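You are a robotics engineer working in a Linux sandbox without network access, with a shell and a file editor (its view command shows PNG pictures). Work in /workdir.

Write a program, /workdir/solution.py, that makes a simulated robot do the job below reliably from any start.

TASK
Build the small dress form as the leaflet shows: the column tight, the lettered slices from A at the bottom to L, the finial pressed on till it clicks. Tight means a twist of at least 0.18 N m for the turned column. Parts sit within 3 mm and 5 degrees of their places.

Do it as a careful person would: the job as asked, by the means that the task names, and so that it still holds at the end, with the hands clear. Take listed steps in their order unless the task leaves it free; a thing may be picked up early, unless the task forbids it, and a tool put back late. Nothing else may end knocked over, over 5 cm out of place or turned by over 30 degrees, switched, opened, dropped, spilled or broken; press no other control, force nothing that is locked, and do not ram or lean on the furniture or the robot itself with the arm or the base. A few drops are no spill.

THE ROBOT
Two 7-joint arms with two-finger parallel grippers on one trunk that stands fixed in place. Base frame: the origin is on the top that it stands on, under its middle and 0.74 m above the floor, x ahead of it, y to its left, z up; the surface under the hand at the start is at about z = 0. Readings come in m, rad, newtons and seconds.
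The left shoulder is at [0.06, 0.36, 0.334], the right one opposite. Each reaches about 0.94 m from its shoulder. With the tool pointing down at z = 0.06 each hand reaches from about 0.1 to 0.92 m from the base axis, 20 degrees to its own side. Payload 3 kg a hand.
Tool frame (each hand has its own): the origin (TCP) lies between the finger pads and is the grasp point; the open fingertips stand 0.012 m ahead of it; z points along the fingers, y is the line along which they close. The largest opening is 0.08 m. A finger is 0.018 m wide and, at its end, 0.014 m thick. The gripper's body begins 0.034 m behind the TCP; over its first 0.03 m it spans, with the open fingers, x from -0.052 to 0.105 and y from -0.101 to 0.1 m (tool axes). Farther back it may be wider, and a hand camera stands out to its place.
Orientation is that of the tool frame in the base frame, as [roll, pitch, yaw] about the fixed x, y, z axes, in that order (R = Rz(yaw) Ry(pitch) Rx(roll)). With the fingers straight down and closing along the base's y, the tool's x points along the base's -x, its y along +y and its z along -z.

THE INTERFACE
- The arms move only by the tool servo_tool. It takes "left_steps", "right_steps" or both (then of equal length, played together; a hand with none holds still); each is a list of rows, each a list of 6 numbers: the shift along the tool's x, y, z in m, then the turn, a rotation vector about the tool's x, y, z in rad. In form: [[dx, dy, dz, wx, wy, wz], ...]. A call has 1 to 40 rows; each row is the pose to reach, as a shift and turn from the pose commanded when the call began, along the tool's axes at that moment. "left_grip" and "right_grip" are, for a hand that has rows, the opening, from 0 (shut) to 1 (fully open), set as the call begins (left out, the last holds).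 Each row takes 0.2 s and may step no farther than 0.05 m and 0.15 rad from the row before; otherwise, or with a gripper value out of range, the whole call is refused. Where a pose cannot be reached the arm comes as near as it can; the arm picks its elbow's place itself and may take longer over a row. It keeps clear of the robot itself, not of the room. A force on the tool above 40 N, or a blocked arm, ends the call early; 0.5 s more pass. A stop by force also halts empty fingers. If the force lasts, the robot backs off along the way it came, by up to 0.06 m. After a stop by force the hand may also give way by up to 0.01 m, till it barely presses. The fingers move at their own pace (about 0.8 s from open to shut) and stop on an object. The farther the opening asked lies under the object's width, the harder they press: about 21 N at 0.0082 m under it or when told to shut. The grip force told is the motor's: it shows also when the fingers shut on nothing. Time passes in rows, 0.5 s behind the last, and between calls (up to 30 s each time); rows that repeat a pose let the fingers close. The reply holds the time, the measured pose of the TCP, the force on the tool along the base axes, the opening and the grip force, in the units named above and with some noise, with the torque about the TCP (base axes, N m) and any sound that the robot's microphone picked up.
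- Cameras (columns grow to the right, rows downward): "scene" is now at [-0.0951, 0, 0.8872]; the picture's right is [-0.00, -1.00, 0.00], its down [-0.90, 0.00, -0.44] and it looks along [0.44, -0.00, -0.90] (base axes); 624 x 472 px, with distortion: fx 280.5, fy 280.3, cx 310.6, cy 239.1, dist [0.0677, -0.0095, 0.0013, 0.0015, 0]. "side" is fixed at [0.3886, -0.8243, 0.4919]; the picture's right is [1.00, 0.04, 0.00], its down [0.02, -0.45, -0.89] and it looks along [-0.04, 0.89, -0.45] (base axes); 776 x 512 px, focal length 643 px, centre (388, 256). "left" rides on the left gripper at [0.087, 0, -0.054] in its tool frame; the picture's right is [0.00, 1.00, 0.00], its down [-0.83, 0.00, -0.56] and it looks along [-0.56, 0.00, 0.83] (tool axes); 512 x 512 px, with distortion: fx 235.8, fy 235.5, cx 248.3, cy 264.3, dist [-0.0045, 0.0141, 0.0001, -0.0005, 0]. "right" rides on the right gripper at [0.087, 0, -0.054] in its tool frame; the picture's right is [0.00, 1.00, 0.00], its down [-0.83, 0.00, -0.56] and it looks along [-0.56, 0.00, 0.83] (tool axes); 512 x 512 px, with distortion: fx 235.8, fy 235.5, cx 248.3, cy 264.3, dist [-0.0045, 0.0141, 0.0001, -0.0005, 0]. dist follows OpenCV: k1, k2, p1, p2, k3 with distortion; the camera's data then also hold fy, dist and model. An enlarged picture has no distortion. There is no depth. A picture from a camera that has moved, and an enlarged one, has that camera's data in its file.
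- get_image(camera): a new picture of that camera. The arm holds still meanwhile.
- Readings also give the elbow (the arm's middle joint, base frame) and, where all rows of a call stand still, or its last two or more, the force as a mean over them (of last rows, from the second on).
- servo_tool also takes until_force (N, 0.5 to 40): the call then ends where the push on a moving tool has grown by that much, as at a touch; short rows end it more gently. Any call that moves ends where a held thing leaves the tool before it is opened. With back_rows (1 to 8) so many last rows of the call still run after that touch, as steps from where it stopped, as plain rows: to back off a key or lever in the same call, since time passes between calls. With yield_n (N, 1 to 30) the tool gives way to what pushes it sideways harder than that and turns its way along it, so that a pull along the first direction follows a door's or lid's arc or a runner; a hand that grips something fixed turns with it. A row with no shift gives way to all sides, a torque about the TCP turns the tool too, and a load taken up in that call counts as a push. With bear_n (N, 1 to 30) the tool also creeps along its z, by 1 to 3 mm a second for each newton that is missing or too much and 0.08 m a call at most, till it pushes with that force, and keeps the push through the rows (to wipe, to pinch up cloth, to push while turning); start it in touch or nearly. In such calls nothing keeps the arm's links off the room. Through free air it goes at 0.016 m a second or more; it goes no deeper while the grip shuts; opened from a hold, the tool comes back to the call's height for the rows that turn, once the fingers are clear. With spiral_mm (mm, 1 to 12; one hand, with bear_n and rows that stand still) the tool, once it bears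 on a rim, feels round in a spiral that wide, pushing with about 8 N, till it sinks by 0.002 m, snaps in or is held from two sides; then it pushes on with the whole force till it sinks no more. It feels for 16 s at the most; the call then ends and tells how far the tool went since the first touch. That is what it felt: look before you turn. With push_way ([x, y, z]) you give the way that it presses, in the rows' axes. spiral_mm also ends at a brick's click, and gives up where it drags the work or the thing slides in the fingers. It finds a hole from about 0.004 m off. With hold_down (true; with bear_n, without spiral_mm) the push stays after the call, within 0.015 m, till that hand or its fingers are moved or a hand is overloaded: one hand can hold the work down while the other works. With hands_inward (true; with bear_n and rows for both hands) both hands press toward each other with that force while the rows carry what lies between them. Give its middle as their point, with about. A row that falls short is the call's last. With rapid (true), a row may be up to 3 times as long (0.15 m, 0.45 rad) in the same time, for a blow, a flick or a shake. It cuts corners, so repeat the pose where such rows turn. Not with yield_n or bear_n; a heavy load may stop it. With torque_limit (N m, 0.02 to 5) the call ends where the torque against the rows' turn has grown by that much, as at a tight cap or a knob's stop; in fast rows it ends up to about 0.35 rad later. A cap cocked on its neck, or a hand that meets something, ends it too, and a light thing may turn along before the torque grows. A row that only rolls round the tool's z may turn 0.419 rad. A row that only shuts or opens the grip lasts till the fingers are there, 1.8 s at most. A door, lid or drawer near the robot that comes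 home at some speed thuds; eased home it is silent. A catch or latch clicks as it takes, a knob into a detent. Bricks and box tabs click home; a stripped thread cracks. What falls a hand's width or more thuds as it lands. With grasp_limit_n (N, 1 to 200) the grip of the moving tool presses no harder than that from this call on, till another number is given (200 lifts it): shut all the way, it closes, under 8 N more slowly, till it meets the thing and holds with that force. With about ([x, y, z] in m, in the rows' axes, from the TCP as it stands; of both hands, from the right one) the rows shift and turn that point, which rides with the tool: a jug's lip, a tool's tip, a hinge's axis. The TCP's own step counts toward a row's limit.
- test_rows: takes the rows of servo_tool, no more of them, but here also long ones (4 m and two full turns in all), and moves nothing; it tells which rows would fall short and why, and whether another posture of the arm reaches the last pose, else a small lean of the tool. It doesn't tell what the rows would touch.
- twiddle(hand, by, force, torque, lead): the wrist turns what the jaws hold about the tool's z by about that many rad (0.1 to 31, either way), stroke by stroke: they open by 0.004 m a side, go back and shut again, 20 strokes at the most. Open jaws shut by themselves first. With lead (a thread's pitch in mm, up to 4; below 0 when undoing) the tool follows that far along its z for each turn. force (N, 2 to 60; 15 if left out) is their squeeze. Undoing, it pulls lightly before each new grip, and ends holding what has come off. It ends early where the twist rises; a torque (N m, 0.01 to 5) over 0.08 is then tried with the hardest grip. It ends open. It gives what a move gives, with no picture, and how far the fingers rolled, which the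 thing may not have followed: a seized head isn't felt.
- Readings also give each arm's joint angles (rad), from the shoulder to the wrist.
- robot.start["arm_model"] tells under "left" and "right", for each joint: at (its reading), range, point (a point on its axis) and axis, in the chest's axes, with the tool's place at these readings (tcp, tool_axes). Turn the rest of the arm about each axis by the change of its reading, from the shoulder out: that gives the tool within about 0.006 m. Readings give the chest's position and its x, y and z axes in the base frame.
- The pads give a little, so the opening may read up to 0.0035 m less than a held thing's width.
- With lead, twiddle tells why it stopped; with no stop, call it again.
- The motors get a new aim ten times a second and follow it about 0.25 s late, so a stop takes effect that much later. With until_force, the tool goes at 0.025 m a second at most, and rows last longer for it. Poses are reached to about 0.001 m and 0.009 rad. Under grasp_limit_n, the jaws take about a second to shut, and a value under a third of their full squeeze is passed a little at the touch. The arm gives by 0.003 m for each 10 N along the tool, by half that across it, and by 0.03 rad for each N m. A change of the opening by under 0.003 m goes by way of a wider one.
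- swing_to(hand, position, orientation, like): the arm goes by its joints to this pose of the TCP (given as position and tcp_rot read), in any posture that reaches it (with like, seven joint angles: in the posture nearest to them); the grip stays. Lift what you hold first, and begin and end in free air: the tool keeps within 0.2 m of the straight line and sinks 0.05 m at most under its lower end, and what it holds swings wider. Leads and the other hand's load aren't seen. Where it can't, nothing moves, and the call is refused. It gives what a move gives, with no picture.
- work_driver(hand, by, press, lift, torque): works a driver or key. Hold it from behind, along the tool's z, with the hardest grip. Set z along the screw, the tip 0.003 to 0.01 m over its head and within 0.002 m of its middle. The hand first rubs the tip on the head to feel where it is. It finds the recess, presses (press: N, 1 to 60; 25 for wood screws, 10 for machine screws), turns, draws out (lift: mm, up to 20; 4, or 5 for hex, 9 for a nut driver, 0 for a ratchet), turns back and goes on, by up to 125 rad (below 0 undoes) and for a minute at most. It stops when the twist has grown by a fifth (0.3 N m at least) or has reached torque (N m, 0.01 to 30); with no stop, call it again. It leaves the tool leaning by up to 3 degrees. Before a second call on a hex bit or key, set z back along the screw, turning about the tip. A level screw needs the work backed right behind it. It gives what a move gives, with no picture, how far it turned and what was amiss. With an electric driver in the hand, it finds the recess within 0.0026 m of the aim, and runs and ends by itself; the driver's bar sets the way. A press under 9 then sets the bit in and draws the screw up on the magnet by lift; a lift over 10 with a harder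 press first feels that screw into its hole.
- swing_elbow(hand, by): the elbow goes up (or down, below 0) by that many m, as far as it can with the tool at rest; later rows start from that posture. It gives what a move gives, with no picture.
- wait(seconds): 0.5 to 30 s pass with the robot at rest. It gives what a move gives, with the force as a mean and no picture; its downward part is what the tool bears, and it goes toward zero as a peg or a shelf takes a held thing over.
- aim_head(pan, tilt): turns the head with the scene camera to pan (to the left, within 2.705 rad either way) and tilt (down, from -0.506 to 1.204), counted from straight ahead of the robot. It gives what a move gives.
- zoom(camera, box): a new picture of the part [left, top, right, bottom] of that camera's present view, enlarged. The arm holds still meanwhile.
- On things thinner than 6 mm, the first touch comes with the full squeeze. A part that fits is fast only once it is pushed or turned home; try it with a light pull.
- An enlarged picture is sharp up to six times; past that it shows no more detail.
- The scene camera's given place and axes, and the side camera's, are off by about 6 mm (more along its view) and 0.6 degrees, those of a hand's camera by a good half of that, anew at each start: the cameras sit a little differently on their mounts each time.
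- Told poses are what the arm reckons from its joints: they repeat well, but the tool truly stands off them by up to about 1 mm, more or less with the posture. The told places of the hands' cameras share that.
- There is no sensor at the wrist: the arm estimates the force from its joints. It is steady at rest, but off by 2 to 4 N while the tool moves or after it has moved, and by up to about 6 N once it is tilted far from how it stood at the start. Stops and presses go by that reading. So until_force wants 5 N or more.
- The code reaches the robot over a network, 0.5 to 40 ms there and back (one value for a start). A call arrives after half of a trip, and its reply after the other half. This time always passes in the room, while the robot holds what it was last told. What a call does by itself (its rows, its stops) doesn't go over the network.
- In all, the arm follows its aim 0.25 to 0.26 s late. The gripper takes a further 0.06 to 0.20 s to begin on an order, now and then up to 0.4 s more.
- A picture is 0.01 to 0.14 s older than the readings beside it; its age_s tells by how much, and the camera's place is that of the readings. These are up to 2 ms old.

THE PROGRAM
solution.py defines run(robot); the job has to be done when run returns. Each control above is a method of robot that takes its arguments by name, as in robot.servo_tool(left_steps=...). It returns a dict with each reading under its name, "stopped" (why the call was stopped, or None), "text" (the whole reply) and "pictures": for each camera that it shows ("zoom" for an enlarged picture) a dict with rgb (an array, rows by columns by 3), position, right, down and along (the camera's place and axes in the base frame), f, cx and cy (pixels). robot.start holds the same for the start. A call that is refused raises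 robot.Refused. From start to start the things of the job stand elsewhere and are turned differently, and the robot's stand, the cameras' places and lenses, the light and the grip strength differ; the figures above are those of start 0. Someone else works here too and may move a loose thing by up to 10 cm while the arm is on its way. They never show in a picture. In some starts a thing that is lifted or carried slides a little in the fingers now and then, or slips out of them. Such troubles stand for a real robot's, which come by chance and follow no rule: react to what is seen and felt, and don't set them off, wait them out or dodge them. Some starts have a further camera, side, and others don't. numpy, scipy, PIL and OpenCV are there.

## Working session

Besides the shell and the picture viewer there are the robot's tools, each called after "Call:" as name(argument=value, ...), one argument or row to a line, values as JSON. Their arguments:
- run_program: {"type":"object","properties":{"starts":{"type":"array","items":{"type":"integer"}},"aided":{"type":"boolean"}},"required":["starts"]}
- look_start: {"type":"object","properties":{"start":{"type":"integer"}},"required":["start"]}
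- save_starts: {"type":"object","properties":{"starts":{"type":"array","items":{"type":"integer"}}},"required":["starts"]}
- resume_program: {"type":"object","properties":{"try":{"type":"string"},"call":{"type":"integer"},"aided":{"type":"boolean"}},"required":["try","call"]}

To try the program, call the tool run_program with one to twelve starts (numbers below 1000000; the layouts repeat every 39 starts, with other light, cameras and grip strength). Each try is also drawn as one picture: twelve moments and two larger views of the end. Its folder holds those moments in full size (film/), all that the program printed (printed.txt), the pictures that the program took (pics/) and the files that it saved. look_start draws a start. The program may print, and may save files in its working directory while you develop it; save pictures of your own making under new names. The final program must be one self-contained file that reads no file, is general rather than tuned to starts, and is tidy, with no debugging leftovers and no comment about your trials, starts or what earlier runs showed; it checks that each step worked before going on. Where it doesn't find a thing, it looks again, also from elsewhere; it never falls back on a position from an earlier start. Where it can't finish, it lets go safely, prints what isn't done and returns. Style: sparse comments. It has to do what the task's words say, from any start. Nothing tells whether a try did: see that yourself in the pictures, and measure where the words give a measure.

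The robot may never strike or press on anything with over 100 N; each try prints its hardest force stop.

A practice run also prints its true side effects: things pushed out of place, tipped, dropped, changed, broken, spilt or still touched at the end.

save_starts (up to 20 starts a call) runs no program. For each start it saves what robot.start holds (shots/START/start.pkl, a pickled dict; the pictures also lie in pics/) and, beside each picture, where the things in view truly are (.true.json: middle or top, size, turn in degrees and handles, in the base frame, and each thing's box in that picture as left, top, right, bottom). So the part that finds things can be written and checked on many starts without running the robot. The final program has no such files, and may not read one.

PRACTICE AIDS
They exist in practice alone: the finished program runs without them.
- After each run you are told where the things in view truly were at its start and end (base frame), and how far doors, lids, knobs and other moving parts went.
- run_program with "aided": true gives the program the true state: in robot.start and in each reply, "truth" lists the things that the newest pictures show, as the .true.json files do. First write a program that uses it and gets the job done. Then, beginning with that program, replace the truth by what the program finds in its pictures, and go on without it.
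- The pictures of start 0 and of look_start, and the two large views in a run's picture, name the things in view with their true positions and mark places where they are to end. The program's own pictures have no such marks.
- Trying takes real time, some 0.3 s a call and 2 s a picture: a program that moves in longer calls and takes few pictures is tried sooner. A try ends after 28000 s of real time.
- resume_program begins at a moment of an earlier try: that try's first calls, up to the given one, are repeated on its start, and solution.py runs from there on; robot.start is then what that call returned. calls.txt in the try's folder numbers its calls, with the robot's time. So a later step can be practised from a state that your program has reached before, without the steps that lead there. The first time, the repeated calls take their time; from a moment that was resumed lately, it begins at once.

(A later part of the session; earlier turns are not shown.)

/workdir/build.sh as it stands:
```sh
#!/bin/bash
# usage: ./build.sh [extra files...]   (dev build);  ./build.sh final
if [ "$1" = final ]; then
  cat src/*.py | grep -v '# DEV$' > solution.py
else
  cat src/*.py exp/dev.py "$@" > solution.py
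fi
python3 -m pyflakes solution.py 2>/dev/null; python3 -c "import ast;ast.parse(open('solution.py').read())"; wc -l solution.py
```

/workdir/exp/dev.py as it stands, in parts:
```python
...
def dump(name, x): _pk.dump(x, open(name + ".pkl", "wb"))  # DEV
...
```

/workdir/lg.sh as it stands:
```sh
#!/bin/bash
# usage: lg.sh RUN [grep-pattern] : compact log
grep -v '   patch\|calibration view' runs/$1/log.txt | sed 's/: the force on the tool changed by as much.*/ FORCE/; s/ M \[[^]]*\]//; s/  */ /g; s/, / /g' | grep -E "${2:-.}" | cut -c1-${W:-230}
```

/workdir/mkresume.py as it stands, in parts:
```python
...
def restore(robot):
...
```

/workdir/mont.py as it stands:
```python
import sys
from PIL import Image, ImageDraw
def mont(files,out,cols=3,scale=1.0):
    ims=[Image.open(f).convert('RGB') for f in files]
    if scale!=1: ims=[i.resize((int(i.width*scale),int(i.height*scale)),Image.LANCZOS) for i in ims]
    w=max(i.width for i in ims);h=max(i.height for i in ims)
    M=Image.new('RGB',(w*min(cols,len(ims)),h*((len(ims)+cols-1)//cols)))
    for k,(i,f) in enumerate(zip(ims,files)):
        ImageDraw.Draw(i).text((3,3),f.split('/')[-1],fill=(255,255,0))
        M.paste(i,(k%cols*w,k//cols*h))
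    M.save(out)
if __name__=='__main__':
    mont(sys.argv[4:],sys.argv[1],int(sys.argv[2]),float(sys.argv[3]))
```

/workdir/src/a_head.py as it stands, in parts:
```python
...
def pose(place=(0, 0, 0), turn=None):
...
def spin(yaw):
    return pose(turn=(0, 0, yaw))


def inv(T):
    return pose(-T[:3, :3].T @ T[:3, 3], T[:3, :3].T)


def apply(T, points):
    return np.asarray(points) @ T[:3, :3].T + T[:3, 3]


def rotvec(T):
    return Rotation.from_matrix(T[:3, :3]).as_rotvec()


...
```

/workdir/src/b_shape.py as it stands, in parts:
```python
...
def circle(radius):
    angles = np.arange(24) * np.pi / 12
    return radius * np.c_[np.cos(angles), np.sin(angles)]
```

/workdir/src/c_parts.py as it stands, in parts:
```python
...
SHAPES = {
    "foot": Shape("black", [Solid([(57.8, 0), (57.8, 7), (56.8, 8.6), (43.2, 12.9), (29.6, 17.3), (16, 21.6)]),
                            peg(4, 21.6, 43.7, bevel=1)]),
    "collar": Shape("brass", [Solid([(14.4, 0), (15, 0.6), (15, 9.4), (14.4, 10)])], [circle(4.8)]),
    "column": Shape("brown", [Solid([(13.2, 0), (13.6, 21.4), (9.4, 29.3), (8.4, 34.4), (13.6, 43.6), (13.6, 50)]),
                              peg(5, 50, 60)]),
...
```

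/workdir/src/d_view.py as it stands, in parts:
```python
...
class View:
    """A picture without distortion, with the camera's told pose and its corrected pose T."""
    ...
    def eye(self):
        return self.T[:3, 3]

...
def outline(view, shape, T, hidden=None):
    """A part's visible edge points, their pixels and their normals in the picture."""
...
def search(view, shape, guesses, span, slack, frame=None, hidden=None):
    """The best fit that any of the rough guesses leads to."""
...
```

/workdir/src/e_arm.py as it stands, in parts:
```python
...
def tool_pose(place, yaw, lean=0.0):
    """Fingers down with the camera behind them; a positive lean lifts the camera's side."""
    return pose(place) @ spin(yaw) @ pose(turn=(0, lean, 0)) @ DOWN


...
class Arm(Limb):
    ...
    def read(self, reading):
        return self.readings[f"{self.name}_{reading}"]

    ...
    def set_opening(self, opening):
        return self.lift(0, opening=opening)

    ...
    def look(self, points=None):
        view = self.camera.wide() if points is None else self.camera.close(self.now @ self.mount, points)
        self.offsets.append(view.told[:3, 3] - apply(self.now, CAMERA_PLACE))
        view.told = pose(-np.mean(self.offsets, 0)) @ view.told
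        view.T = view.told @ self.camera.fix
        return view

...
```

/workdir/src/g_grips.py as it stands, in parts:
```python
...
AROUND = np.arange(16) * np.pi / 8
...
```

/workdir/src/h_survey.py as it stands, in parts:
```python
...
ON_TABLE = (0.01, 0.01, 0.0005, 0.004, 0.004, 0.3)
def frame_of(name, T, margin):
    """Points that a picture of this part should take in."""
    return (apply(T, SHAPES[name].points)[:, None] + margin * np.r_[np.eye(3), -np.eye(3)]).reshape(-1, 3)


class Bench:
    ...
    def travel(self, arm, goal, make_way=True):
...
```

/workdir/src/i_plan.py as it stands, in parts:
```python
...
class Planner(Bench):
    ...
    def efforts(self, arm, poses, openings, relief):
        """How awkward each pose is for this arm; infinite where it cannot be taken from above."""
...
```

Call:
run_program(
  starts=[0,1,3,4],
  aided=true,
)

```text
start 0: the program ran to its end; ended at 553 s after 495 calls; force stops 0; side effects: none; picture: runs/012_start0/film.png
truly, at the start (base frame, m): form foot middle [0.386, 0.033, 0.022], turned -92.0 degrees; column collar middle [0.149, 0.033, 0.005], turned -37.0 degrees; hip plate middle [0.499, 0.021, 0.011], turned -99.0 degrees; form slice middle [0.327, 0.205, 0.01], turned -94.0 degrees; form slice middle [0.145, -0.217, 0.01], turned -155.0 degrees; form slice middle [0.233, 0.172, 0.01], turned 80.0 degrees; form slice middle [0.35, -0.163, 0.01], turned -96.0 degrees; form slice middle [0.524, 0.29, 0.01], turned -88.0 degrees; form slice middle [0.57, -0.25, 0.01], turned 63.0 degrees; form slice middle [0.472, 0.177, 0.01], turned 6.0 degrees; form slice middle [0.256, -0.157, 0.01], turned 110.0 degrees; form slice middle [0.381, 0.314, 0.01], turned 79.0 degrees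; form slice middle [0.281, -0.302, 0.01], turned 76.0 degrees; form slice middle [0.255, 0.078, 0.01], turned 165.0 degrees; form slice middle [0.486, -0.09, 0.011], turned -110.0 degrees; form neck middle [0.473, 0.362, 0.019], turned 3.0 degrees
truly, at the end (base frame, m): form foot middle [0.386, 0.032, 0.022], turned -92.0 degrees; column collar middle [0.387, 0.032, 0.027], turned -15.0 degrees; hip plate middle [0.386, 0.031, 0.092], turned 180.0 degrees; form slice middle [0.386, 0.031, 0.106], turned 180.0 degrees; form slice middle [0.386, 0.03, 0.119], turned 179.0 degrees; form slice middle [0.386, 0.031, 0.132], turned 179.0 degrees; form slice middle [0.386, 0.031, 0.145], turned 180.0 degrees; form slice middle [0.387, 0.033, 0.158], turned 180.0 degrees; form slice middle [0.387, 0.033, 0.171], turned 179.0 degrees; form slice middle [0.387, 0.034, 0.184], turned 180.0 degrees; form slice middle [0.387, 0.035, 0.197], turned 180.0 degrees; form slice middle [0.388, 0.037, 0.21], turned 179.0 degrees; form slice middle [0.388, 0.034, 0.223], turned 179.0 degrees; form slice middle [0.388, 0.032, 0.236], turned 179.0 degrees; form slice middle [0.388, 0.031, 0.25], turned 179.0 degrees; form neck middle [0.388, 0.032, 0.271], turned -43.0 degrees
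real 1047 cpu 21

start 1: the program ran to its end; ended at 669 s after 588 calls; force stops 0; side effects: none; picture: runs/012_start1/film.png
truly, at the start (base frame, m): form foot middle [0.371, 0.14, 0.022], turned -83.0 degrees; column collar middle [0.363, 0.509, 0.005], turned -135.0 degrees; hip plate middle [0.492, 0.14, 0.011], turned -98.0 degrees; form slice middle [0.366, 0.305, 0.01], turned -109.0 degrees; form slice middle [0.119, -0.111, 0.01], turned -137.0 degrees; form slice middle [0.264, 0.362, 0.01], turned 179.0 degrees; form slice middle [0.377, 0.01, 0.01], turned 21.0 degrees; form slice middle [0.468, 0.43, 0.01], turned 155.0 degrees; form slice middle [0.488, -0.127, 0.01], turned -33.0 degrees; form slice middle [0.484, 0.28, 0.01], turned 126.0 degrees; form slice middle [0.279, -0.024, 0.01], turned -89.0 degrees; form slice middle [0.364, 0.414, 0.01], turned -77.0 degrees; form slice middle [0.371, -0.121, 0.01], turned -57.0 degrees; form slice middle [0.251, 0.247, 0.01], turned 76.0 degrees; form slice middle [0.488, 0.023, 0.011], turned -45.0 degrees; form neck middle [0.23, 0.461, 0.019], turned 36.0 degrees
truly, at the end (base frame, m): form foot middle [0.371, 0.14, 0.022], turned -80.0 degrees; column collar middle [0.371, 0.14, 0.027], turned 160.0 degrees; hip plate middle [0.371, 0.138, 0.092], turned -157.0 degrees; form slice middle [0.372, 0.138, 0.106], turned -158.0 degrees; form slice middle [0.372, 0.137, 0.119], turned -158.0 degrees; form slice middle [0.372, 0.138, 0.132], turned -158.0 degrees; form slice middle [0.372, 0.139, 0.145], turned -158.0 degrees; form slice middle [0.372, 0.14, 0.158], turned -158.0 degrees; form slice middle [0.372, 0.141, 0.171], turned -158.0 degrees; form slice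 middle [0.372, 0.141, 0.184], turned -158.0 degrees; form slice middle [0.371, 0.142, 0.197], turned -158.0 degrees; form slice middle [0.371, 0.144, 0.21], turned -158.0 degrees; form slice middle [0.372, 0.141, 0.223], turned -158.0 degrees; form slice middle [0.374, 0.138, 0.236], turned -158.0 degrees; form slice middle [0.374, 0.138, 0.25], turned -159.0 degrees; form neck middle [0.374, 0.139, 0.271], turned -33.0 degrees
T: column is not seen where it was put
T: column is not seen where it was put
T: it found no way there; nothing moved
T: neck is not seen where it was put
real 1315 cpu 31

start 3: the program ran to its end; ended at 288 s after 245 calls; force stops 0; side effects: none; picture: runs/012_start3/film.png
truly, at the start (base frame, m): form foot middle [0.46, 0.081, 0.022], turned -173.0 degrees; column collar middle [0.273, -0.068, 0.005], turned 163.0 degrees; hip plate middle [0.454, 0.405, 0.011], turned 11.0 degrees; form slice middle [0.335, 0.19, 0.01], turned -176.0 degrees; form slice middle [0.164, -0.194, 0.01], turned -84.0 degrees; form slice middle [0.197, 0.389, 0.01], turned 158.0 degrees; form slice middle [0.358, -0.06, 0.01], turned 105.0 degrees; form slice middle [0.5, 0.309, 0.01], turned -123.0 degrees; form slice middle [0.408, -0.197, 0.01], turned 64.0 degrees; form slice middle [0.428, 0.201, 0.01], turned 115.0 degrees; form slice middle [0.158, 0.001, 0.01], turned 52.0 degrees; form slice middle [0.361, 0.3, 0.01], turned -97.0 degrees; form slice middle [0.306, -0.257, 0.01], turned 148.0 degrees; form slice middle [0.163, 0.118, 0.01], turned -130.0 degrees; form slice middle [0.493, -0.114, 0.011], turned 8.0 degrees; form neck middle [0.29, 0.331, 0.019], turned 28.0 degrees
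truly, at the end (base frame, m): form foot middle [0.46, 0.082, 0.022], turned -171.0 degrees; column collar middle [0.46, 0.082, 0.027], turned -173.0 degrees; hip plate middle [0.461, 0.084, 0.092], turned -22.0 degrees; form slice middle [0.461, 0.084, 0.106], turned -22.0 degrees; form slice middle [0.462, 0.085, 0.119], turned -23.0 degrees; form slice middle [0.197, 0.389, 0.01], turned 158.0 degrees; form slice middle [0.358, -0.06, 0.01], turned 105.0 degrees; form slice middle [0.5, 0.309, 0.01], turned -123.0 degrees; form slice middle [0.408, -0.197, 0.01], turned 64.0 degrees; form slice middle [0.428, 0.201, 0.01], turned 115.0 degrees; form slice middle [0.158, 0.001, 0.01], turned 52.0 degrees; form slice middle [0.361, 0.3, 0.01], turned -97.0 degrees; form slice middle [0.306, -0.257, 0.01], turned 148.0 degrees; form slice middle [0.163, 0.118, 0.01], turned -130.0 degrees; form slice middle [0.493, -0.114, 0.011], turned 8.0 degrees; form neck middle [0.29, 0.331, 0.019], turned 28.0 degrees
T: column is not seen where it was put
T: column is not seen where it was put
T: hip has moved or fallen
T: the right hand was stopped on its way
T: the right hand was stopped on its way
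T: the left hand has no clear way
T: the right hand was stopped on its way
T: the left hand has no clear way
T: the right hand was stopped on its way
T: the left hand has no clear way
T: the right hand was stopped on its way
T: the left hand has no clear way
the left hand has no clear way
real 494 cpu 24

start 4: the program ran to its end; ended at 409 s after 356 calls; force stops 0; side effects: none; picture: runs/012_start4/film.png
truly, at the start (base frame, m): form foot middle [0.362, 0.105, 0.022], turned -80.0 degrees; column collar middle [0.499, 0.295, 0.005], turned -90.0 degrees; hip plate middle [0.495, 0.097, 0.011], turned -102.0 degrees; form slice middle [0.313, 0.252, 0.01], turned -106.0 degrees; form slice middle [0.191, -0.227, 0.01], turned -8.0 degrees; form slice middle [0.287, 0.387, 0.01], turned 166.0 degrees; form slice middle [0.377, -0.025, 0.01], turned -180.0 degrees; form slice middle [0.499, 0.4, 0.01], turned -105.0 degrees; form slice middle [0.534, -0.174, 0.01], turned 86.0 degrees; form slice middle [0.49, 0.198, 0.01], turned -72.0 degrees; form slice middle [0.098, 0.028, 0.01], turned 60.0 degrees; form slice middle [0.399, 0.396, 0.01], turned 28.0 degrees; form slice middle [0.334, -0.117, 0.01], turned -68.0 degrees; form slice middle [0.136, 0.166, 0.01], turned 144.0 degrees; form slice middle [0.436, -0.099, 0.011], turned 159.0 degrees; form neck middle [0.183, 0.41, 0.019], turned -77.0 degrees
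truly, at the end (base frame, m): form foot middle [0.363, 0.103, 0.022], turned -76.0 degrees; column collar middle [0.363, 0.103, 0.027], turned -109.0 degrees; hip plate middle [0.364, 0.102, 0.092], turned -136.0 degrees; form slice middle [0.365, 0.102, 0.106], turned -136.0 degrees; form slice middle [0.365, 0.101, 0.119], turned -136.0 degrees; form slice middle [0.365, 0.102, 0.132], turned -136.0 degrees; form slice middle [0.364, 0.102, 0.145], turned -136.0 degrees; form slice middle [0.363, 0.103, 0.158], turned -136.0 degrees; form slice middle [0.362, 0.103, 0.171], turned -136.0 degrees; form slice middle [0.362, 0.103, 0.184], turned -136.0 degrees; form slice middle [0.098, 0.028, 0.01], turned 60.0 degrees; form slice middle [0.399, 0.396, 0.01], turned 28.0 degrees; form slice middle [0.334, -0.117, 0.01], turned -68.0 degrees; form slice middle [0.136, 0.166, 0.01], turned 144.0 degrees; form slice middle [0.436, -0.099, 0.011], turned 159.0 degrees; form neck middle [0.183, 0.41, 0.019], turned -77.0 degrees
T: it found no way there; nothing moved
T: it found no way there; nothing moved
T: B is not seen where it was put
T: no hand can get at H
T: no hand can get at H
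T: no hand can get at H
T: no hand can get at H
T: no hand can get at H
T: no hand can get at H
T: no hand can get at H
T: no hand can get at H
T: no hand can get at H
no hand can get at H
real 760 cpu 24
```

View /workdir/runs/012_start0/film.png

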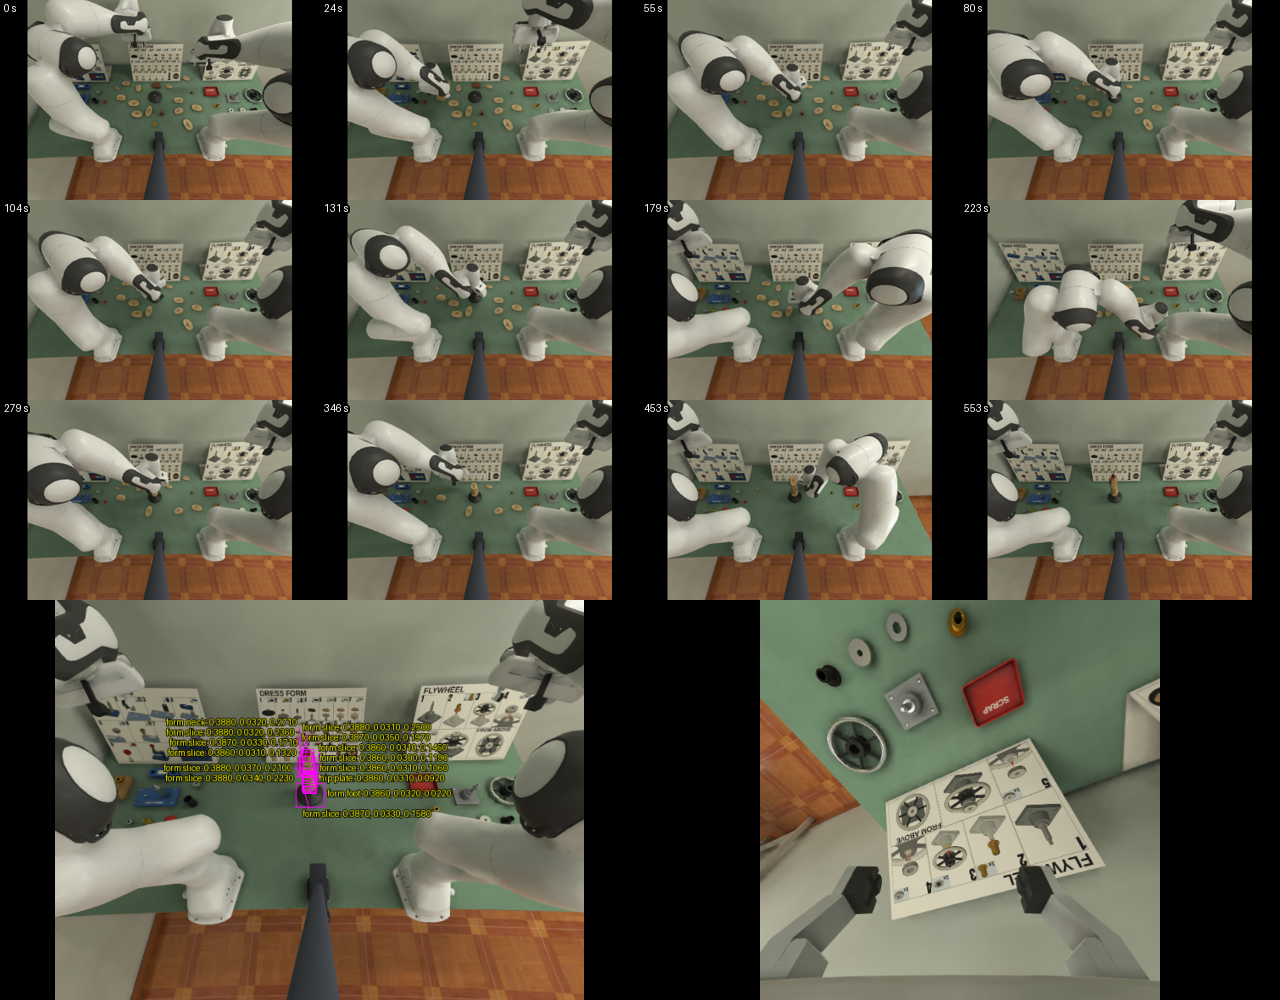

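```bash
cd /workdir && ./lg.sh 012_start0 'LEFT|TROUBLE|stroke|press|heard' | cut -c1-110; ./lg.sh 012_start0 | tail -32 | cut -c1-150;  ./lg.sh 012_start1 'press|heard|LEFT (neck|ring|fin)' | cut -c1-150
```

```text
[ 105] LEFT collar -0.1 of 22.1 rise 0.2 [0.4 -0.3 -0.1 -0.5 0.5 -1.7]
[ 132] LEFT column 4.9 of 12.1 rise 0.2 [-0.3 -0.1 4.9 2.7 -3.3 0.3]
[ 151] stroke 4.4 of 4.4 proud 4.9 TRUE [([0.386 0.033 0.022] -92.0 0 [0.0 0.044])]
[ 172] stroke 4.41 of 4.4 proud 4.4 TRUE [([0.386 0.033 0.022] -92.0 0 [0.0 0.044])]
[ 187] stroke 4.39 of 4.4 proud 3.4 TRUE [([0.386 0.033 0.022] -92.0 0 [0.0 0.044])]
[ 203] stroke 4.4 of 4.4 proud 2.5 TRUE [([0.386 0.033 0.022] -92.0 0 [0.0 0.044])]
[ 222] stroke 4.39 of 4.4 proud 1.8 TRUE [([0.386 0.033 0.022] -92.0 0 [0.0 0.044])]
[ 246] stroke 3.58 of 4.4 proud 0.9 TRUE [([0.386 0.033 0.022] -92.0 0 [0.0 0.044])]
[ 259] stroke 0.15 of 4.4 proud 0.1 TRUE [([0.386 0.032 0.022] -92.0 0 [0.0 0.044])]
[ 330] LEFT hip 1.5 of 10.0 rise -1.0 [-0.5 -0.1 1.5 -3.4 -1.0 -3.3]
[ 371] LEFT A 1.1 of 7.2 rise -0.2 [0.2 -0.0 1.1 1.2 -5.7 2.7]
[ 403] LEFT B 0.3 of 7.2 rise 1.2 [-0.4 0.3 0.3 3.6 -0.9 -3.5]
[ 445] LEFT C 0.6 of 7.2 rise 1.0 [-0.4 -0.2 0.6 -1.5 -1.6 -2.3]
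[ 486] LEFT D 0.7 of 7.2 rise 1.9 [0.4 0.4 0.7 -3.4 1.4 -0.2]
[ 523] LEFT E 1.0 of 7.2 rise 2.1 [-0.5 0.2 1.0 -3.5 2.2 3.1]
[ 573] LEFT F 0.4 of 7.2 rise 2.9 [-0.7 -0.1 0.4 -0.6 -1.3 -1.7]
[ 630] LEFT G 0.9 of 7.2 rise 3.0 [-0.4 0.4 0.9 -0.9 -3.5 0.7]
[ 672] LEFT H 0.9 of 7.2 rise 3.8 [-0.5 -0.2 0.9 -0.3 3.6 2.8]
[ 715] LEFT I 1.4 of 7.2 rise 3.8 [0.1 -1.0 1.4 -1.8 2.9 -0.3]
[ 757] LEFT J 0.2 of 7.2 rise 4.7 [-0.4 0.6 0.2 0.0 0.7 -0.2]
[ 798] LEFT K 1.5 of 7.2 rise 5.4 [-0.4 0.0 1.5 -0.6 -4.3 2.4]
[ 843] LEFT L 0.8 of 7.2 rise 5.6 [-0.3 -0.7 0.8 2.5 -0.7 0.5]
[ 891] LEFT neck -0.4 of 9.1 rise 6.7 [0.5 -0.3 -0.4 1.3 -4.0 1.7]
[ 937] LEFT ring -0.3 of 18.0 rise 6.9 [0.5 0.1 -0.3 0.5 -0.4 1.6]
[ 976] LEFT finial -0.0 of 10.0 rise 6.5 [0.3 -0.9 -0.0 -0.8 -4.9 -3.6]
[ 999] 536.9 l servo [393.7 33.9 314.5] yaw -0.79 gap 0.0 F [0.9 1.6 0.7] heard: snap stopped in row 13 (left 
[ 999] press 15 6.6
[ 1016] press 25 6.4
[ 1038] press 35 6.6
[ 1044] pressed 5.0
[ 955] measure 97 finial 0.52 [422.8 -284.1 0.2] yaw -0.0 up [-0.002 -0.0 1.0] moved [0.6 -1.2 -0.0 0.4 -1.6 0.0] TRUE []
[ 956] 520.4 l servo [422.5 -283.8 13.4] yaw -1.18 gap 30.8 F [-0.2 1.2 -0.5]
[ 957] 521.5 l servo [422.5 -283.9 14.5] yaw -1.18 gap 16.2 F [-0.8 2.2 -0.4]
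[ 959] 522.6 l servo [423.2 -283.4 43.5] yaw -1.18 gap 16.2 F [-0.2 0.7 -1.2]
[ 964] 525.4 l swing [388.0 31.9 332.8] yaw -0.80 gap 16.2 F [1.8 0.4 -1.2]
[ 965] measure 98 neck 0.61 [387.8 32.0 251.7] yaw -46.2 up [0.0 -0.001 1.0] moved [-0.1 -0.1 6.5 0.1 0.7 -0.0] TRUE [([0.388 0.032 0.271] -44.0 0 [0.
[ 966] measure 99 finial 0.84 [388.9 30.6 318.3] yaw 21.4 up [-0.15 0.159 0.976] moved [0.2 -1.3 -0.2 -200.5 -82.2 -8.2] TRUE []
[ 968] 526.6 l servo [389.3 30.8 306.4] yaw -0.80 gap 16.2 F [0.6 1.1 1.1]
[ 976] 528.5 l servo [389.7 30.2 294.2] yaw -0.80 gap 16.2 F [2.0 1.5 7.6]
[ 976] LEFT finial -0.0 of 10.0 rise 6.5 [0.3 -0.9 -0.0 -0.8 -4.9 -3.6]
[ 981] 529.8 l servo [389.6 30.3 294.3] yaw -0.80 gap 32.2 F [2.0 1.0 0.9]
[ 982] 530.7 l servo [389.5 30.7 328.0] yaw -0.80 gap 32.2 F [-0.4 1.0 -3.1]
[ 983] measure 100 finial 0.73 [388.6 32.1 280.6] yaw 21.3 up [-0.003 0.002 1.0] moved [0.8 -0.2 0.9 -3.1 -1.9 -0.0] TRUE []
[ 983] STEP finial t 530.7
[ 984] 531.8 l swing [388.1 31.9 337.6] yaw -0.78 gap 32.2 F [0.8 -0.8 -2.2]
[ 985] measure 101 finial 0.63 [389.3 31.3 279.8] yaw 21.3 up [0.001 0.002 1.0] moved [1.1 -1.1 3.6 -1.5 1.6 0.0] TRUE []
[ 986] 533.0 l servo [388.1 31.8 337.6] yaw -0.78 gap 0.0 F [1.3 0.2 -1.0]
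[ 988] 533.7 l servo [393.0 34.9 319.1] yaw -0.79 gap 0.0 F [0.4 0.4 -0.9]
[ 999] 536.9 l servo [393.7 33.9 314.5] yaw -0.79 gap 0.0 F [0.9 1.6 0.7] heard: snap stopped in row 13 (left hand) FORCE
[ 999] press 15 6.6
[ 1002] 537.6 l servo [392.2 35.8 317.5] yaw -0.79 gap 0.0 F [1.3 0.5 -2.7]
[ 1016] 542.0 l servo [393.1 34.0 314.3] yaw -0.78 gap 0.0 F [0.1 0.6 2.0] stopped in row 19 (left hand) FORCE
[ 1016] press 25 6.4
[ 1020] 542.7 l servo [391.4 36.0 317.4] yaw -0.78 gap 0.0 F [0.8 -0.7 -2.5]
[ 1038] 547.9 l servo [393.6 33.7 314.5] yaw -0.78 gap 0.0 F [1.1 1.6 4.8] stopped in row 22 (left hand) FORCE
[ 1038] press 35 6.6
[ 1042] 548.6 l servo [392.2 35.2 316.0] yaw -0.78 gap 0.0 F [3.5 0.0 -0.2]
[ 1043] 549.5 l servo [393.0 35.6 336.7] yaw -0.78 gap 40.0 F [0.2 -0.2 -2.3]
[ 1044] measure 102 finial 0.57 [390.4 30.1 278.2] yaw 21.3 up [-0.003 -0.001 1.0] moved [0.6 -1.6 5.0 -0.1 -3.1 -0.0] TRUE []
[ 1044] pressed 5.0
[ 1046] 552.2 l swing [447.0 547.2 404.4] yaw 0.45 gap 40.0 F [2.9 -0.3 -1.2]
[ 1047] 552.9 r swing [447.1 -547.2 404.3] yaw -0.45 gap 77.0 F [0.4 0.3 1.3]
[ 1002] LEFT neck -0.3 of 9.1 rise 7.5 [0.4 -0.2 -0.3 0.1 -0.9 -1.0]
[ 1058] LEFT ring -0.2 of 18.0 rise 7.4 [0.3 1.3 -0.2 3.6 2.1 -0.3]
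[ 1103] LEFT finial 10.1 of 10.0 rise 6.8 [0.4 -0.3 10.1 0.3 -0.4 0.4]
[ 1174] LEFT finial 11.4 of 10.0 rise 6.4 [-0.2 -0.7 11.4 1.0 -0.6 -1.5]
[ 1199] LEFT finial 10.5 of 10.0 rise 6.4 [-0.6 -0.7 10.5 -4.2 -0.5 -2.3]
[ 1232] LEFT finial 2.2 of 10.0 rise 6.8 [-0.9 -0.1 2.2 2.3 3.6 -0.1]
[ 1258] 651.9 l servo [373.6 133.2 314.8] yaw -2.75 gap 0.0 F [1.1 0.8 2.0] heard: snap stopped in row 13 (left hand) FORCE
[ 1258] press 15 7.4
[ 1276] press 25 7.1
[ 1303] press 35 7.3
[ 1310] pressed 7.8
```

```bash
cd /workdir && for s in 1 4; do echo == $s; ./lg.sh 012_start$s | grep -B2 'TROUBLE' | grep -v 'no hand\|STEP H\|^--' | sed 's/TRUE.*//' | cut -c1-150; done; echo == 3; ./lg.sh 012_start3 | sed -n '/Lost hip/,$p' | grep -B3 TROUBLE | head -40 | sed 's/TRUE.*//' | cut -c1-250;  ./lg.sh 012_start3 | grep -B8 'Lost hip' | cut -c1-200
```

```text
== 1
[ 231] 140.8 l servo [370.3 139.2 79.6] yaw 0.80 gap 40.7 F [1.2 1.4 -0.7]
[ 232] measure 19 column 0.36 [368.9 137.3 35.0] yaw 22.5 up [0.025 0.013 1.0] moved [-2.5 -1.1 0.2 -2.5 27.7 0.0] 
[ 232] TROUBLE Unseen column is not seen where it was put
[ 260] 160.6 l servo [370.8 139.7 78.2] yaw 0.80 gap 41.6 F [1.0 0.1 -1.3]
[ 261] measure 22 column 0.39 [369.4 137.3 33.8] yaw 22.5 up [0.016 0.018 1.0] moved [-2.6 -1.5 0.3 -10.6 21.7 0.1] 
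[ 261] TROUBLE Unseen column is not seen where it was put
[ 456] 269.5 r servo [447.0 -546.7 403.9] yaw -0.45 gap 51.4 F [-0.4 -2.0 0.1]
[ 458] 271.4 r swing [413.8 -295.0 403.6] yaw 0.79 gap 51.4 F [-1.5 -2.2 -1.1]
[ 458] TROUBLE NoWay it found no way there; nothing moved
[ 1107] 602.0 l swing [373.6 137.5 337.6] yaw -1.60 gap 16.0 F [-0.1 0.2 -1.3]
[ 1109] measure 116 neck 0.37 [372.5 140.1 245.9] yaw -68.5 up [0.006 0.001 1.0] moved [-1.2 -0.4 1.2 -5.9 1.6 0.0] 
[ 1109] TROUBLE Unseen neck is not seen where it was put
== 4
[ 476] 271.2 l swing [446.7 547.4 404.6] yaw 0.45 gap 71.4 F [-0.6 -1.5 -0.7]
[ 479] 273.0 r swing [349.1 -145.1 404.2] yaw 1.45 gap 67.6 F [0.0 0.1 -0.9]
[ 479] TROUBLE NoWay it found no way there; nothing moved
[ 479] PLAN C right 0.9 grip 0 final True [364.0 103.2 120.2] yaw -135.9 up [0.0 0.0 1.0]
[ 480] 273.8 r servo [349.6 -145.5 404.1] yaw 1.45 gap 67.6 F [-0.6 -0.1 -0.7]
[ 480] TROUBLE NoWay it found no way there; nothing moved
[ 503] 287.8 r swing [364.7 101.9 210.9] yaw 0.77 gap 52.8 F [-0.6 1.5 0.4]
[ 505] measure 43 B 0.28 [363.5 102.9 109.2] yaw -135.7 up [0.002 0.001 1.0] moved [0.6 -0.1 1.5 -0.8 -1.8 4.7] 
[ 505] TROUBLE Unseen B is not seen where it was put
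[ 755] measure 70 G 0.68 [363.3 101.5 174.2] yaw -136.4 up [0.006 -0.004 1.0] moved [0.6 0.4 -0.7 -6.9 -1.4 -1.6] 
[ 757] 409.2 l servo [363.0 102.8 269.9] yaw -0.80 gap 78.7 F [-0.2 -1.0 -0.5]
== 3
[ 323] TROUBLE Lost hip has moved or fallen
--
[ 457] 259.4 r swing [326.5 -118.4 404.1] yaw -0.07 gap 68.0 F [-0.5 -0.3 0.2]
[ 461] 262.8 r swing [196.2 388.8 73.2] yaw -0.38 gap 68.0 F [-1.2 2.0 1.9]
[ 462] 263.5 r servo [196.4 389.2 60.3] yaw -0.38 gap 68.0 F [-2.1 -0.9 0.8] right hand out of reach approached as far as the arm can: row 1 (row 1: the arm would meet the robot's body; short by 0.006 m and 0.0 rad)
[ 462] TROUBLE Trouble the right hand was stopped on its way
--
[ 466] 266.1 r servo [196.6 388.7 206.7] yaw -0.38 gap 68.0 F [-1.0 0.7 0.5]
[ 467] 267.2 r swing [196.9 389.2 73.6] yaw -0.38 gap 68.0 F [-1.4 -0.4 1.0]
[ 468] 267.9 r servo [196.4 389.3 61.3] yaw -0.38 gap 68.0 F [-1.0 -0.6 0.6] right hand out of reach approached as far as the arm can: row 1 (row 1: the arm would meet the robot's body; short by 0.008 m and 0.0 rad)
[ 468] TROUBLE Trouble the right hand was stopped on its way
--
[ 470] STEP C t 269.2
[ 471] PLAN C left 2.8 grip 1.2 final False [435.0 387.6 0.0] yaw 180.0 up [0.0 0.0 1.0]
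[ 472] 270.9 l servo [490.4 360.2 404.2] yaw -0.00 gap 68.4 F [-0.8 0.8 -0.8]
[ 472] TROUBLE NoWay the left hand has no clear way
--
[ 474] 272.1 r servo [196.2 388.9 206.4] yaw -0.38 gap 68.0 F [-1.9 0.3 0.6]
[ 476] 273.2 r swing [196.8 389.0 73.9] yaw -0.38 gap 68.0 F [-1.0 0.2 0.0]
[ 476] 273.9 r servo [195.9 389.2 60.4] yaw -0.38 gap 68.0 F [-2.0 -0.2 0.1] right hand out of reach approached as far as the arm can: row 1 (row 1: the arm would meet the robot's body; short by 0.008 m and 0.0 rad)
[ 476] TROUBLE Trouble the right hand was stopped on its way
--
[ 478] STEP C t 275.4
[ 479] PLAN C left 4.3 grip 1.2 final False [435.0 387.6 0.0] yaw 180.0 up [0.0 0.0 1.0]
[ 480] 276.5 l servo [490.4 360.2 404.2] yaw -0.00 gap 68.4 F [-1.4 1.0 -0.6]
[ 480] TROUBLE NoWay the left hand has no clear way
--
[ 481] 277.7 r servo [195.8 389.4 207.5] yaw -0.38 gap 68.0 F [-1.2 0.3 0.8]
[ 482] 278.8 r swing [196.4 389.2 74.1] yaw -0.38 gap 68.0 F [-1.0 -0.5 0.9]
[ 483] 279.5 r servo [196.9 388.8 60.0] yaw -0.38 gap 68.0 F [-3.3 -0.2 -0.9] right hand out of reach approached as far as the arm can: row 1 (row 1: the arm would meet the robot's body; short by 0.008 m and 0.0 rad)
[ 483] TROUBLE Trouble the right hand was stopped on its way
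--
[ 485] STEP C t 281.0
[ 485] PLAN C left 5.8 grip 1.2 final False [435.0 387.6 0.0] yaw 180.0 up [0.0 0.0 1.0]
[ 486] 282.1 l servo [490.4 360.2 404.2] yaw -0.00 gap 68.4 F [-0.5 1.2 -0.2]
[ 486] TROUBLE NoWay the left hand has no clear way
--
[ 488] 283.3 r servo [196.3 389.1 207.7] yaw -0.38 gap 68.0 F [0.0 -1.1 0.1]
[ 489] 284.4 r swing [196.2 388.7 74.1] yaw -0.38 gap 68.0 F [-2.2 -0.4 0.0]
[ 490] 285.1 r servo [196.6 389.4 60.4] yaw -0.38 gap 68.0 F [-1.2 0.3 0.1] right hand out of reach approached as far as the arm can: row 1 (row 1: the arm would meet the robot's body; short by 0.008 m and 0.0 rad)
[ 308] 176.2 l servo [458.7 79.7 147.1] yaw 0.75 gap 65.2 F [0.5 1.0 -2.6]
[ 314] 182.8 l swing [454.5 404.3 54.5] yaw -2.95 gap 65.2 F [0.3 -0.5 0.0]
[ 315] measure 22 hip 0.67 [454.3 402.9 -0.2] yaw 11.0 up [-0.001 -0.0 1.0] moved [-0.1 -0.2 0.4 2.5 -4.0 -2.4] TRUE [([0.454 0.405 0.011] 11.0 0 [0.0 0.021])]
[ 316] 183.6 l servo [453.7 405.1 38.6] yaw -2.95 gap 65.2 F [-0.9 -0.1 -0.4]
[ 317] 185.1 l servo [454.3 404.4 13.8] yaw -2.95 gap 65.2 F [0.0 1.5 0.6]
[ 319] measure 23 hip 0.63 [454.7 403.1 0.2] yaw 11.2 up [-0.002 -0.0 1.0] moved [0.4 0.1 0.3 0.0 -1.6 3.6] TRUE [([0.454 0.405 0.011] 11.0 0 [0.0 0.021])]
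[ 321] 186.8 l servo [454.2 404.2 13.9] yaw -2.95 gap 50.4 F [0.1 1.2 0.9]
[ 323] 188.9 l servo [453.8 404.1 43.3] yaw -2.95 gap 0.0 F [-0.7 0.7 -0.1] stopped in row 3 (left hand): the held thing left the tool; the commanded pose is now the measured one
[ 323] TROUBLE Lost hip has moved or fallen
```

```bash
cd /workdir && python3 mont.py tmp/a.png 4 0.68 runs/012_start1/m018_*.jpg runs/012_start1/m019_*.jpg runs/012_start1/m022_*.jpg runs/012_start4/m043_*.jpg runs/012_start1/m114_*.jpg runs/012_start1/m115_*.jpg runs/012_start1/m116_*.jpg runs/012_start0/m099_*.jpg; ./lg.sh 012_start1 | sed -n '/measure 18 /,/measure 19 /p' | sed 's/TRUE.*//' | cut -c1-150;  ./lg.sh 012_start1 | sed -n '/measure 113 /,/measure 128 /p' | grep 'measure\|LEFT' | sed 's/TRUE//' | cut -c1-170
```

```text
[ 212] measure 18 column 0.61 [370.8 139.2 34.8] yaw 22.5 up [0.002 0.002 1.0] moved [-0.2 -0.1 -1.0 -0.6 2.5 0.0] 
[ 213] 131.1 l servo [371.6 138.9 84.5] yaw 0.79 gap 40.7 F [0.2 1.3 -1.4]
[ 213] 131.8 l servo [370.4 138.9 84.4] yaw 0.79 gap 40.7 F [1.6 1.1 -1.0]
[ 215] 132.7 l servo [370.3 139.0 84.4] yaw 0.79 gap 25.8 F [1.6 2.0 -0.8]
[ 217] 133.4 l servo [370.3 138.9 84.4] yaw 0.79 gap 25.8 F [-1.5 4.0 11.0]
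[ 224] 136.3 l servo [371.7 139.3 83.0] yaw 2.68 gap 25.8 F [0.4 4.5 15.4]
[ 227] 138.0 l servo [371.6 139.4 82.9] yaw 2.68 gap 40.7 F [-0.2 1.8 -0.7]
[ 227] stroke 4.4 of 4.4 proud 3.6 
[ 231] 140.8 l servo [370.3 139.2 79.6] yaw 0.80 gap 40.7 F [1.2 1.4 -0.7]
[ 232] measure 19 column 0.36 [368.9 137.3 35.0] yaw 22.5 up [0.025 0.013 1.0] moved [-2.5 -1.1 0.2 -2.5 27.7 0.0] 
[ 1082] measure 113 finial 0.44 [504.4 -201.5 0.2] yaw 0.0 up [0.0 0.0 1.0] moved [-0.4 -1.3 0.1 -0.3 0.2 0.0]  []
[ 1092] measure 114 neck 0.64 [373.3 139.1 251.5] yaw -68.5 up [-0.005 0.001 1.0] moved [-0.6 0.0 6.8 4.1 -2.3 0.0]  [([0.373 0.139 0.271] -32.0 0 [0.252 0.29])]
[ 1094] measure 115 finial 0.84 [373.1 137.7 318.0] yaw 21.3 up [-0.005 0.235 0.972] moved [-0.6 -1.4 0.3 -218.3 83.4 9.3]  []
[ 1103] LEFT finial 10.1 of 10.0 rise 6.8 [0.4 -0.3 10.1 0.3 -0.4 0.4]
[ 1109] measure 116 neck 0.37 [372.5 140.1 245.9] yaw -68.5 up [0.006 0.001 1.0] moved [-1.2 -0.4 1.2 -5.9 1.6 0.0]  [([0.373 0.14 0.271] -33.0 0 [0.252 0.29])]
[ 1116] measure 117 ring 0.77 [371.7 139.1 270.5] yaw -23.5 up [-0.0 0.001 1.0] moved [-1.4 -0.7 5.8 -0.8 -0.5 -0.0]  []
[ 1121] measure 118 finial 0.86 [419.4 354.5 45.3] yaw 90.0 up [-0.01 0.012 1.0] moved [-0.1 0.3 0.3 -12.4 13.1 0.1]  []
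[ 1139] measure 119 finial 0.59 [416.1 356.0 -0.0] yaw 90.0 up [0.001 0.0 1.0] moved [1.9 3.9 -0.0 0.7 0.4 -0.0]  []
[ 1144] measure 120 finial 0.46 [415.1 355.5 -0.1] yaw 90.0 up [-0.001 0.001 1.0] moved [-0.5 1.0 -0.1 -0.5 0.6 0.0]  []
[ 1158] measure 121 neck 0.55 [373.2 139.6 251.2] yaw -68.5 up [-0.004 0.004 1.0] moved [0.1 1.6 6.4 2.5 -5.2 0.0]  [([0.373 0.14 0.271] -33.0 0 [0.252 0.29])]
[ 1159] measure 122 finial 0.73 [371.4 138.6 318.1] yaw 66.4 up [0.217 0.088 0.972] moved [-0.6 0.8 0.5 162.6 168.7 -13.8]  []
[ 1174] LEFT finial 11.4 of 10.0 rise 6.4 [-0.2 -0.7 11.4 1.0 -0.6 -1.5]
[ 1182] measure 123 neck 0.71 [373.1 139.9 251.1] yaw -68.5 up [-0.003 0.001 1.0] moved [-0.3 0.0 6.4 2.7 -2.2 0.0]  [([0.373 0.14 0.271] -33.0 0 [0.252 0.29])]
[ 1183] measure 124 finial 0.8 [373.4 139.9 324.4] yaw 66.4 up [0.014 0.001 1.0] moved [0.1 0.2 -0.0 11.6 7.5 -0.0]  []
[ 1199] LEFT finial 10.5 of 10.0 rise 6.4 [-0.6 -0.7 10.5 -4.2 -0.5 -2.3]
[ 1209] measure 125 neck 0.68 [373.6 139.5 251.5] yaw -68.5 up [-0.003 0.001 1.0] moved [0.5 0.2 6.8 2.4 -2.2 0.0]  [([0.373 0.14 0.271] -33.0 0 [0.252 0.29])]
[ 1211] measure 126 finial 0.82 [373.4 140.0 324.5] yaw 66.3 up [0.01 0.006 1.0] moved [-0.1 -0.4 0.5 10.7 9.7 -0.1]  []
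[ 1232] LEFT finial 2.2 of 10.0 rise 6.8 [-0.9 -0.1 2.2 2.3 3.6 -0.1]
[ 1239] measure 127 finial 0.73 [372.0 139.2 279.9] yaw 66.5 up [0.004 0.001 1.0] moved [-0.9 1.3 -1.8 3.1 2.0 -0.0]  []
[ 1241] measure 128 finial 0.61 [371.2 138.7 280.0] yaw 66.5 up [0.002 -0.0 1.0] moved [-1.7 1.9 4.3 1.6 0.2 -0.0]  []
```

View /workdir/tmp/a.png

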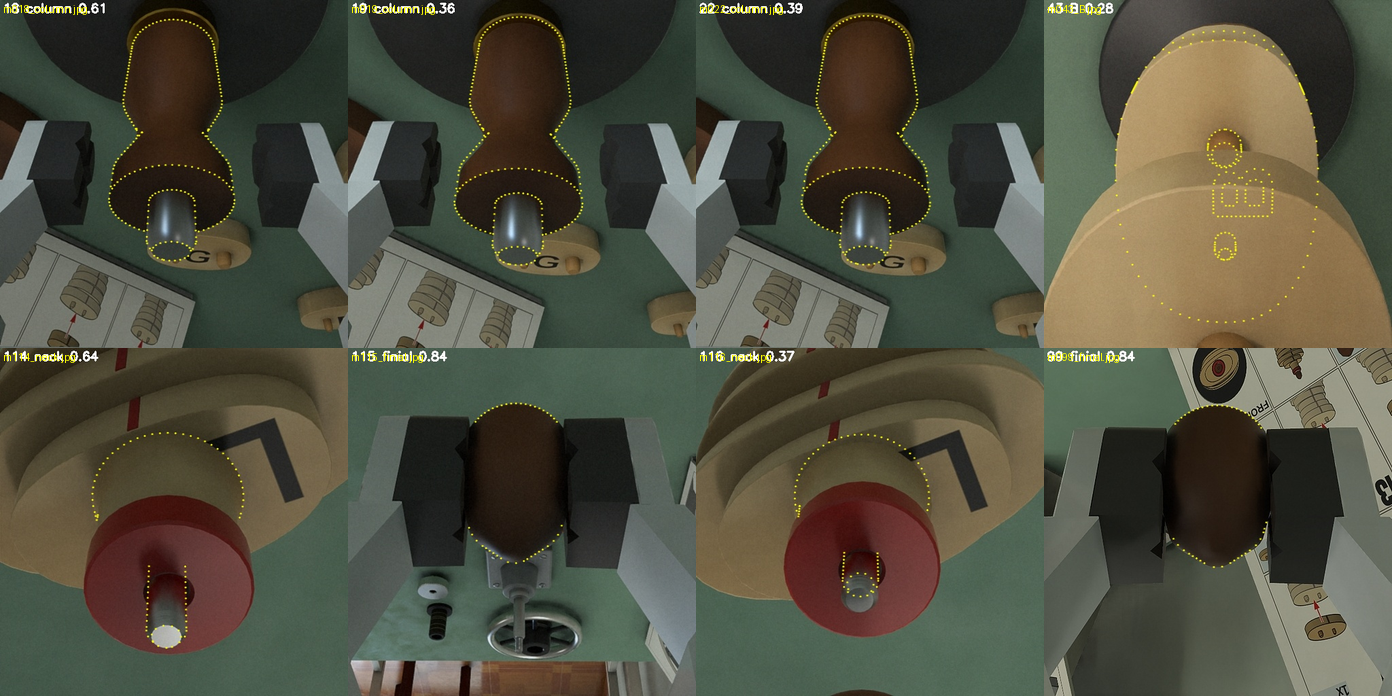

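```bash
cd /workdir && cat > exp/fin.py <<'EOF'
def run(robot):
    b = restore(robot)
    out = []
    for name in ("finial", "neck", "ring", "column"):
        P = b.loose[name]
        arm = b.arms[int(P[1, 3] < 0)]
        relief = b.relief()
        for lean, z, back in ((-0.5, 0.035, 0.02), (-0.3, 0.05, 0.02), (0, 0.06, 0.01), (0.3, 0.07, 0.0)):
            poses = [tool_pose(P[:3, 3] + (0, 0, z + SHAPES[name].height - 0.02), yaw, lean) for yaw in AROUND]
            poses = [pose(apply(spin(yaw), (-back, 0, 0))) @ T for yaw, T in zip(AROUND, poses)]
            costs = [b.efforts(a, poses, 0.08, relief) for a in b.arms]
            k = np.unravel_index(np.argmin(costs), (2, 16))
            if np.isinf(np.min(costs)):
                print("none", name, lean); continue
            arm = b.arms[k[0]]
            arm.set_opening(0.08)
            try:
                b.travel(arm, poses[k[1]])
            except Trouble as t:
                print(t); continue
            v = arm.look(frame_of(name, P, 0.008))
            out.append((name, P, v.rgb, v.f, v.centre, v.T))
    dump("views", out)
EOF
./mkresume.py 012_start0 0 exp/fin.py
```

```text
1774 solution.py
checkpoint 36.1 call ['40', '36.1', 's', 'swing_to']
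```

Call:
resume_program(
  try="012_start0",
  call=40,
)

```text
start 0: the program ran to its end; ended at 130 s after 73 calls; force stops 0; side effects: none; picture: runs/013_start0/film.png
truly, at the start (base frame, m): form foot middle [0.386, 0.033, 0.022], turned -92.0 degrees; column collar middle [0.149, 0.033, 0.005], turned -37.0 degrees; hip plate middle [0.499, 0.021, 0.011], turned -99.0 degrees; form slice middle [0.327, 0.205, 0.01], turned -94.0 degrees; form slice middle [0.145, -0.217, 0.01], turned -155.0 degrees; form slice middle [0.233, 0.172, 0.01], turned 80.0 degrees; form slice middle [0.35, -0.163, 0.01], turned -96.0 degrees; form slice middle [0.524, 0.29, 0.01], turned -88.0 degrees; form slice middle [0.57, -0.25, 0.01], turned 63.0 degrees; form slice middle [0.472, 0.177, 0.01], turned 6.0 degrees; form slice middle [0.256, -0.157, 0.01], turned 110.0 degrees; form slice middle [0.381, 0.314, 0.01], turned 79.0 degrees; form slice middle [0.281, -0.302, 0.01], turned 76.0 degrees; form slice middle [0.255, 0.078, 0.01], turned 165.0 degrees; form slice middle [0.486, -0.09, 0.011], turned -110.0 degrees; form neck middle [0.473, 0.362, 0.019], turned 3.0 degrees
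truly, at the end (base frame, m): form foot middle [0.386, 0.033, 0.022], turned -92.0 degrees; column collar middle [0.149, 0.033, 0.005], turned -37.0 degrees; hip plate middle [0.499, 0.021, 0.011], turned -99.0 degrees; form slice middle [0.327, 0.205, 0.01], turned -94.0 degrees; form slice middle [0.145, -0.217, 0.01], turned -155.0 degrees; form slice middle [0.233, 0.172, 0.01], turned 80.0 degrees; form slice middle [0.35, -0.163, 0.01], turned -96.0 degrees; form slice middle [0.524, 0.29, 0.01], turned -88.0 degrees; form slice middle [0.57, -0.25, 0.01], turned 63.0 degrees; form slice middle [0.472, 0.177, 0.01], turned 6.0 degrees; form slice middle [0.256, -0.157, 0.01], turned 110.0 degrees; form slice middle [0.381, 0.314, 0.01], turned 79.0 degrees; form slice middle [0.281, -0.302, 0.01], turned 76.0 degrees; form slice middle [0.255, 0.078, 0.01], turned 165.0 degrees; form slice middle [0.486, -0.09, 0.011], turned -110.0 degrees; form neck middle [0.473, 0.362, 0.019], turned 3.0 degrees
```

```bash
cd /workdir && cat > exp/lib.py <<'EOF'
import glob, os
os.chdir('/workdir')
_src=''.join(open(f).read() for f in sorted(glob.glob('src/*.py')))
exec('\n'.join(l for l in _src.split('\n') if not l.endswith('# DEV')))
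import pickle
np.set_printoptions(suppress=True, linewidth=200)
def mkview(rgb,f,c,T):
    v=View(dict(rgb=rgb,f=f,cx=c[0],cy=c[1],right=T[:3,0],down=T[:3,1],along=T[:3,2],position=T[:3,3]),np.eye(4)); return v
def draw(view,shape,T,hidden=None,gain=1.0):
    im=np.ascontiguousarray(np.clip(view.rgb[...,::-1]*gain,0,255).astype(np.uint8))
    for u,v in outline(view,shape,T,hidden)[1]: cv2.circle(im,(int(round(u*16)),int(round(v*16))),12,(0,255,255),-1,cv2.LINE_AA,4)
    return im
def six(T): return (np.r_[T[:3,3], rotvec(T)]*1000).round(1).tolist()
EOF
cat > tmp/f1.py <<'EOF'
exec(open('/workdir/exp/lib.py').read())
V=pickle.load(open('runs/013_start0/views.pkl','rb'))
ims=[]
for name,P,*v in V:
    view=mkview(*v)
    T,a=search(view,SHAPES[name],[P],0.008,ON_TABLE)
    print(name,round(a,2),six(inv(P)@T))
    if name in('finial','neck'): ims.append(cv2.resize(draw(view,SHAPES[name],T,gain=1.7),None,fx=.7,fy=.7,interpolation=cv2.INTER_AREA))
cv2.imwrite('tmp/a.png',np.vstack([np.hstack(ims[:4]),np.hstack(ims[4:8])]))
EOF
python3 tmp/f1.py
```

```text
finial 0.6 [0.9, -2.4, -0.9, -1.1, 0.8, 0.0]
finial 0.63 [-0.5, 0.4, 0.8, -0.4, 0.4, 0.0]
finial 0.64 [-0.8, 0.2, 0.5, 0.4, 0.6, -0.0]
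finial 0.79 [-0.4, 0.7, 0.4, -3.0, -2.3, -0.0]
neck 0.81 [-1.0, 0.9, 0.2, -3.6, 2.3, 0.0]
neck 0.86 [-1.2, 0.8, 0.1, -2.3, 1.7, 0.0]
neck 0.83 [-1.3, 1.1, -0.0, 0.1, 0.7, -0.0]
neck 0.76 [-1.3, 0.7, 0.2, -1.3, 0.9, 0.0]
ring 0.88 [-0.8, 0.7, -0.1, -4.3, 3.1, 0.0]
ring 0.81 [-1.1, 0.8, 0.4, -1.6, 0.7, 0.0]
ring 0.78 [-1.0, 1.0, 0.7, -4.0, 3.8, 0.0]
ring 0.79 [-1.5, 0.5, 0.7, -0.2, -0.9, -0.0]
column 0.73 [-0.5, 0.4, 0.4, -3.0, -3.4, -0.0]
column 0.68 [-0.7, 0.7, 0.2, -3.9, -4.4, -0.0]
column 0.7 [0.3, 0.1, -0.1, -1.9, -4.3, -0.0]
column 0.73 [-0.4, -0.0, -0.3, 1.7, -3.6, 0.0]
```

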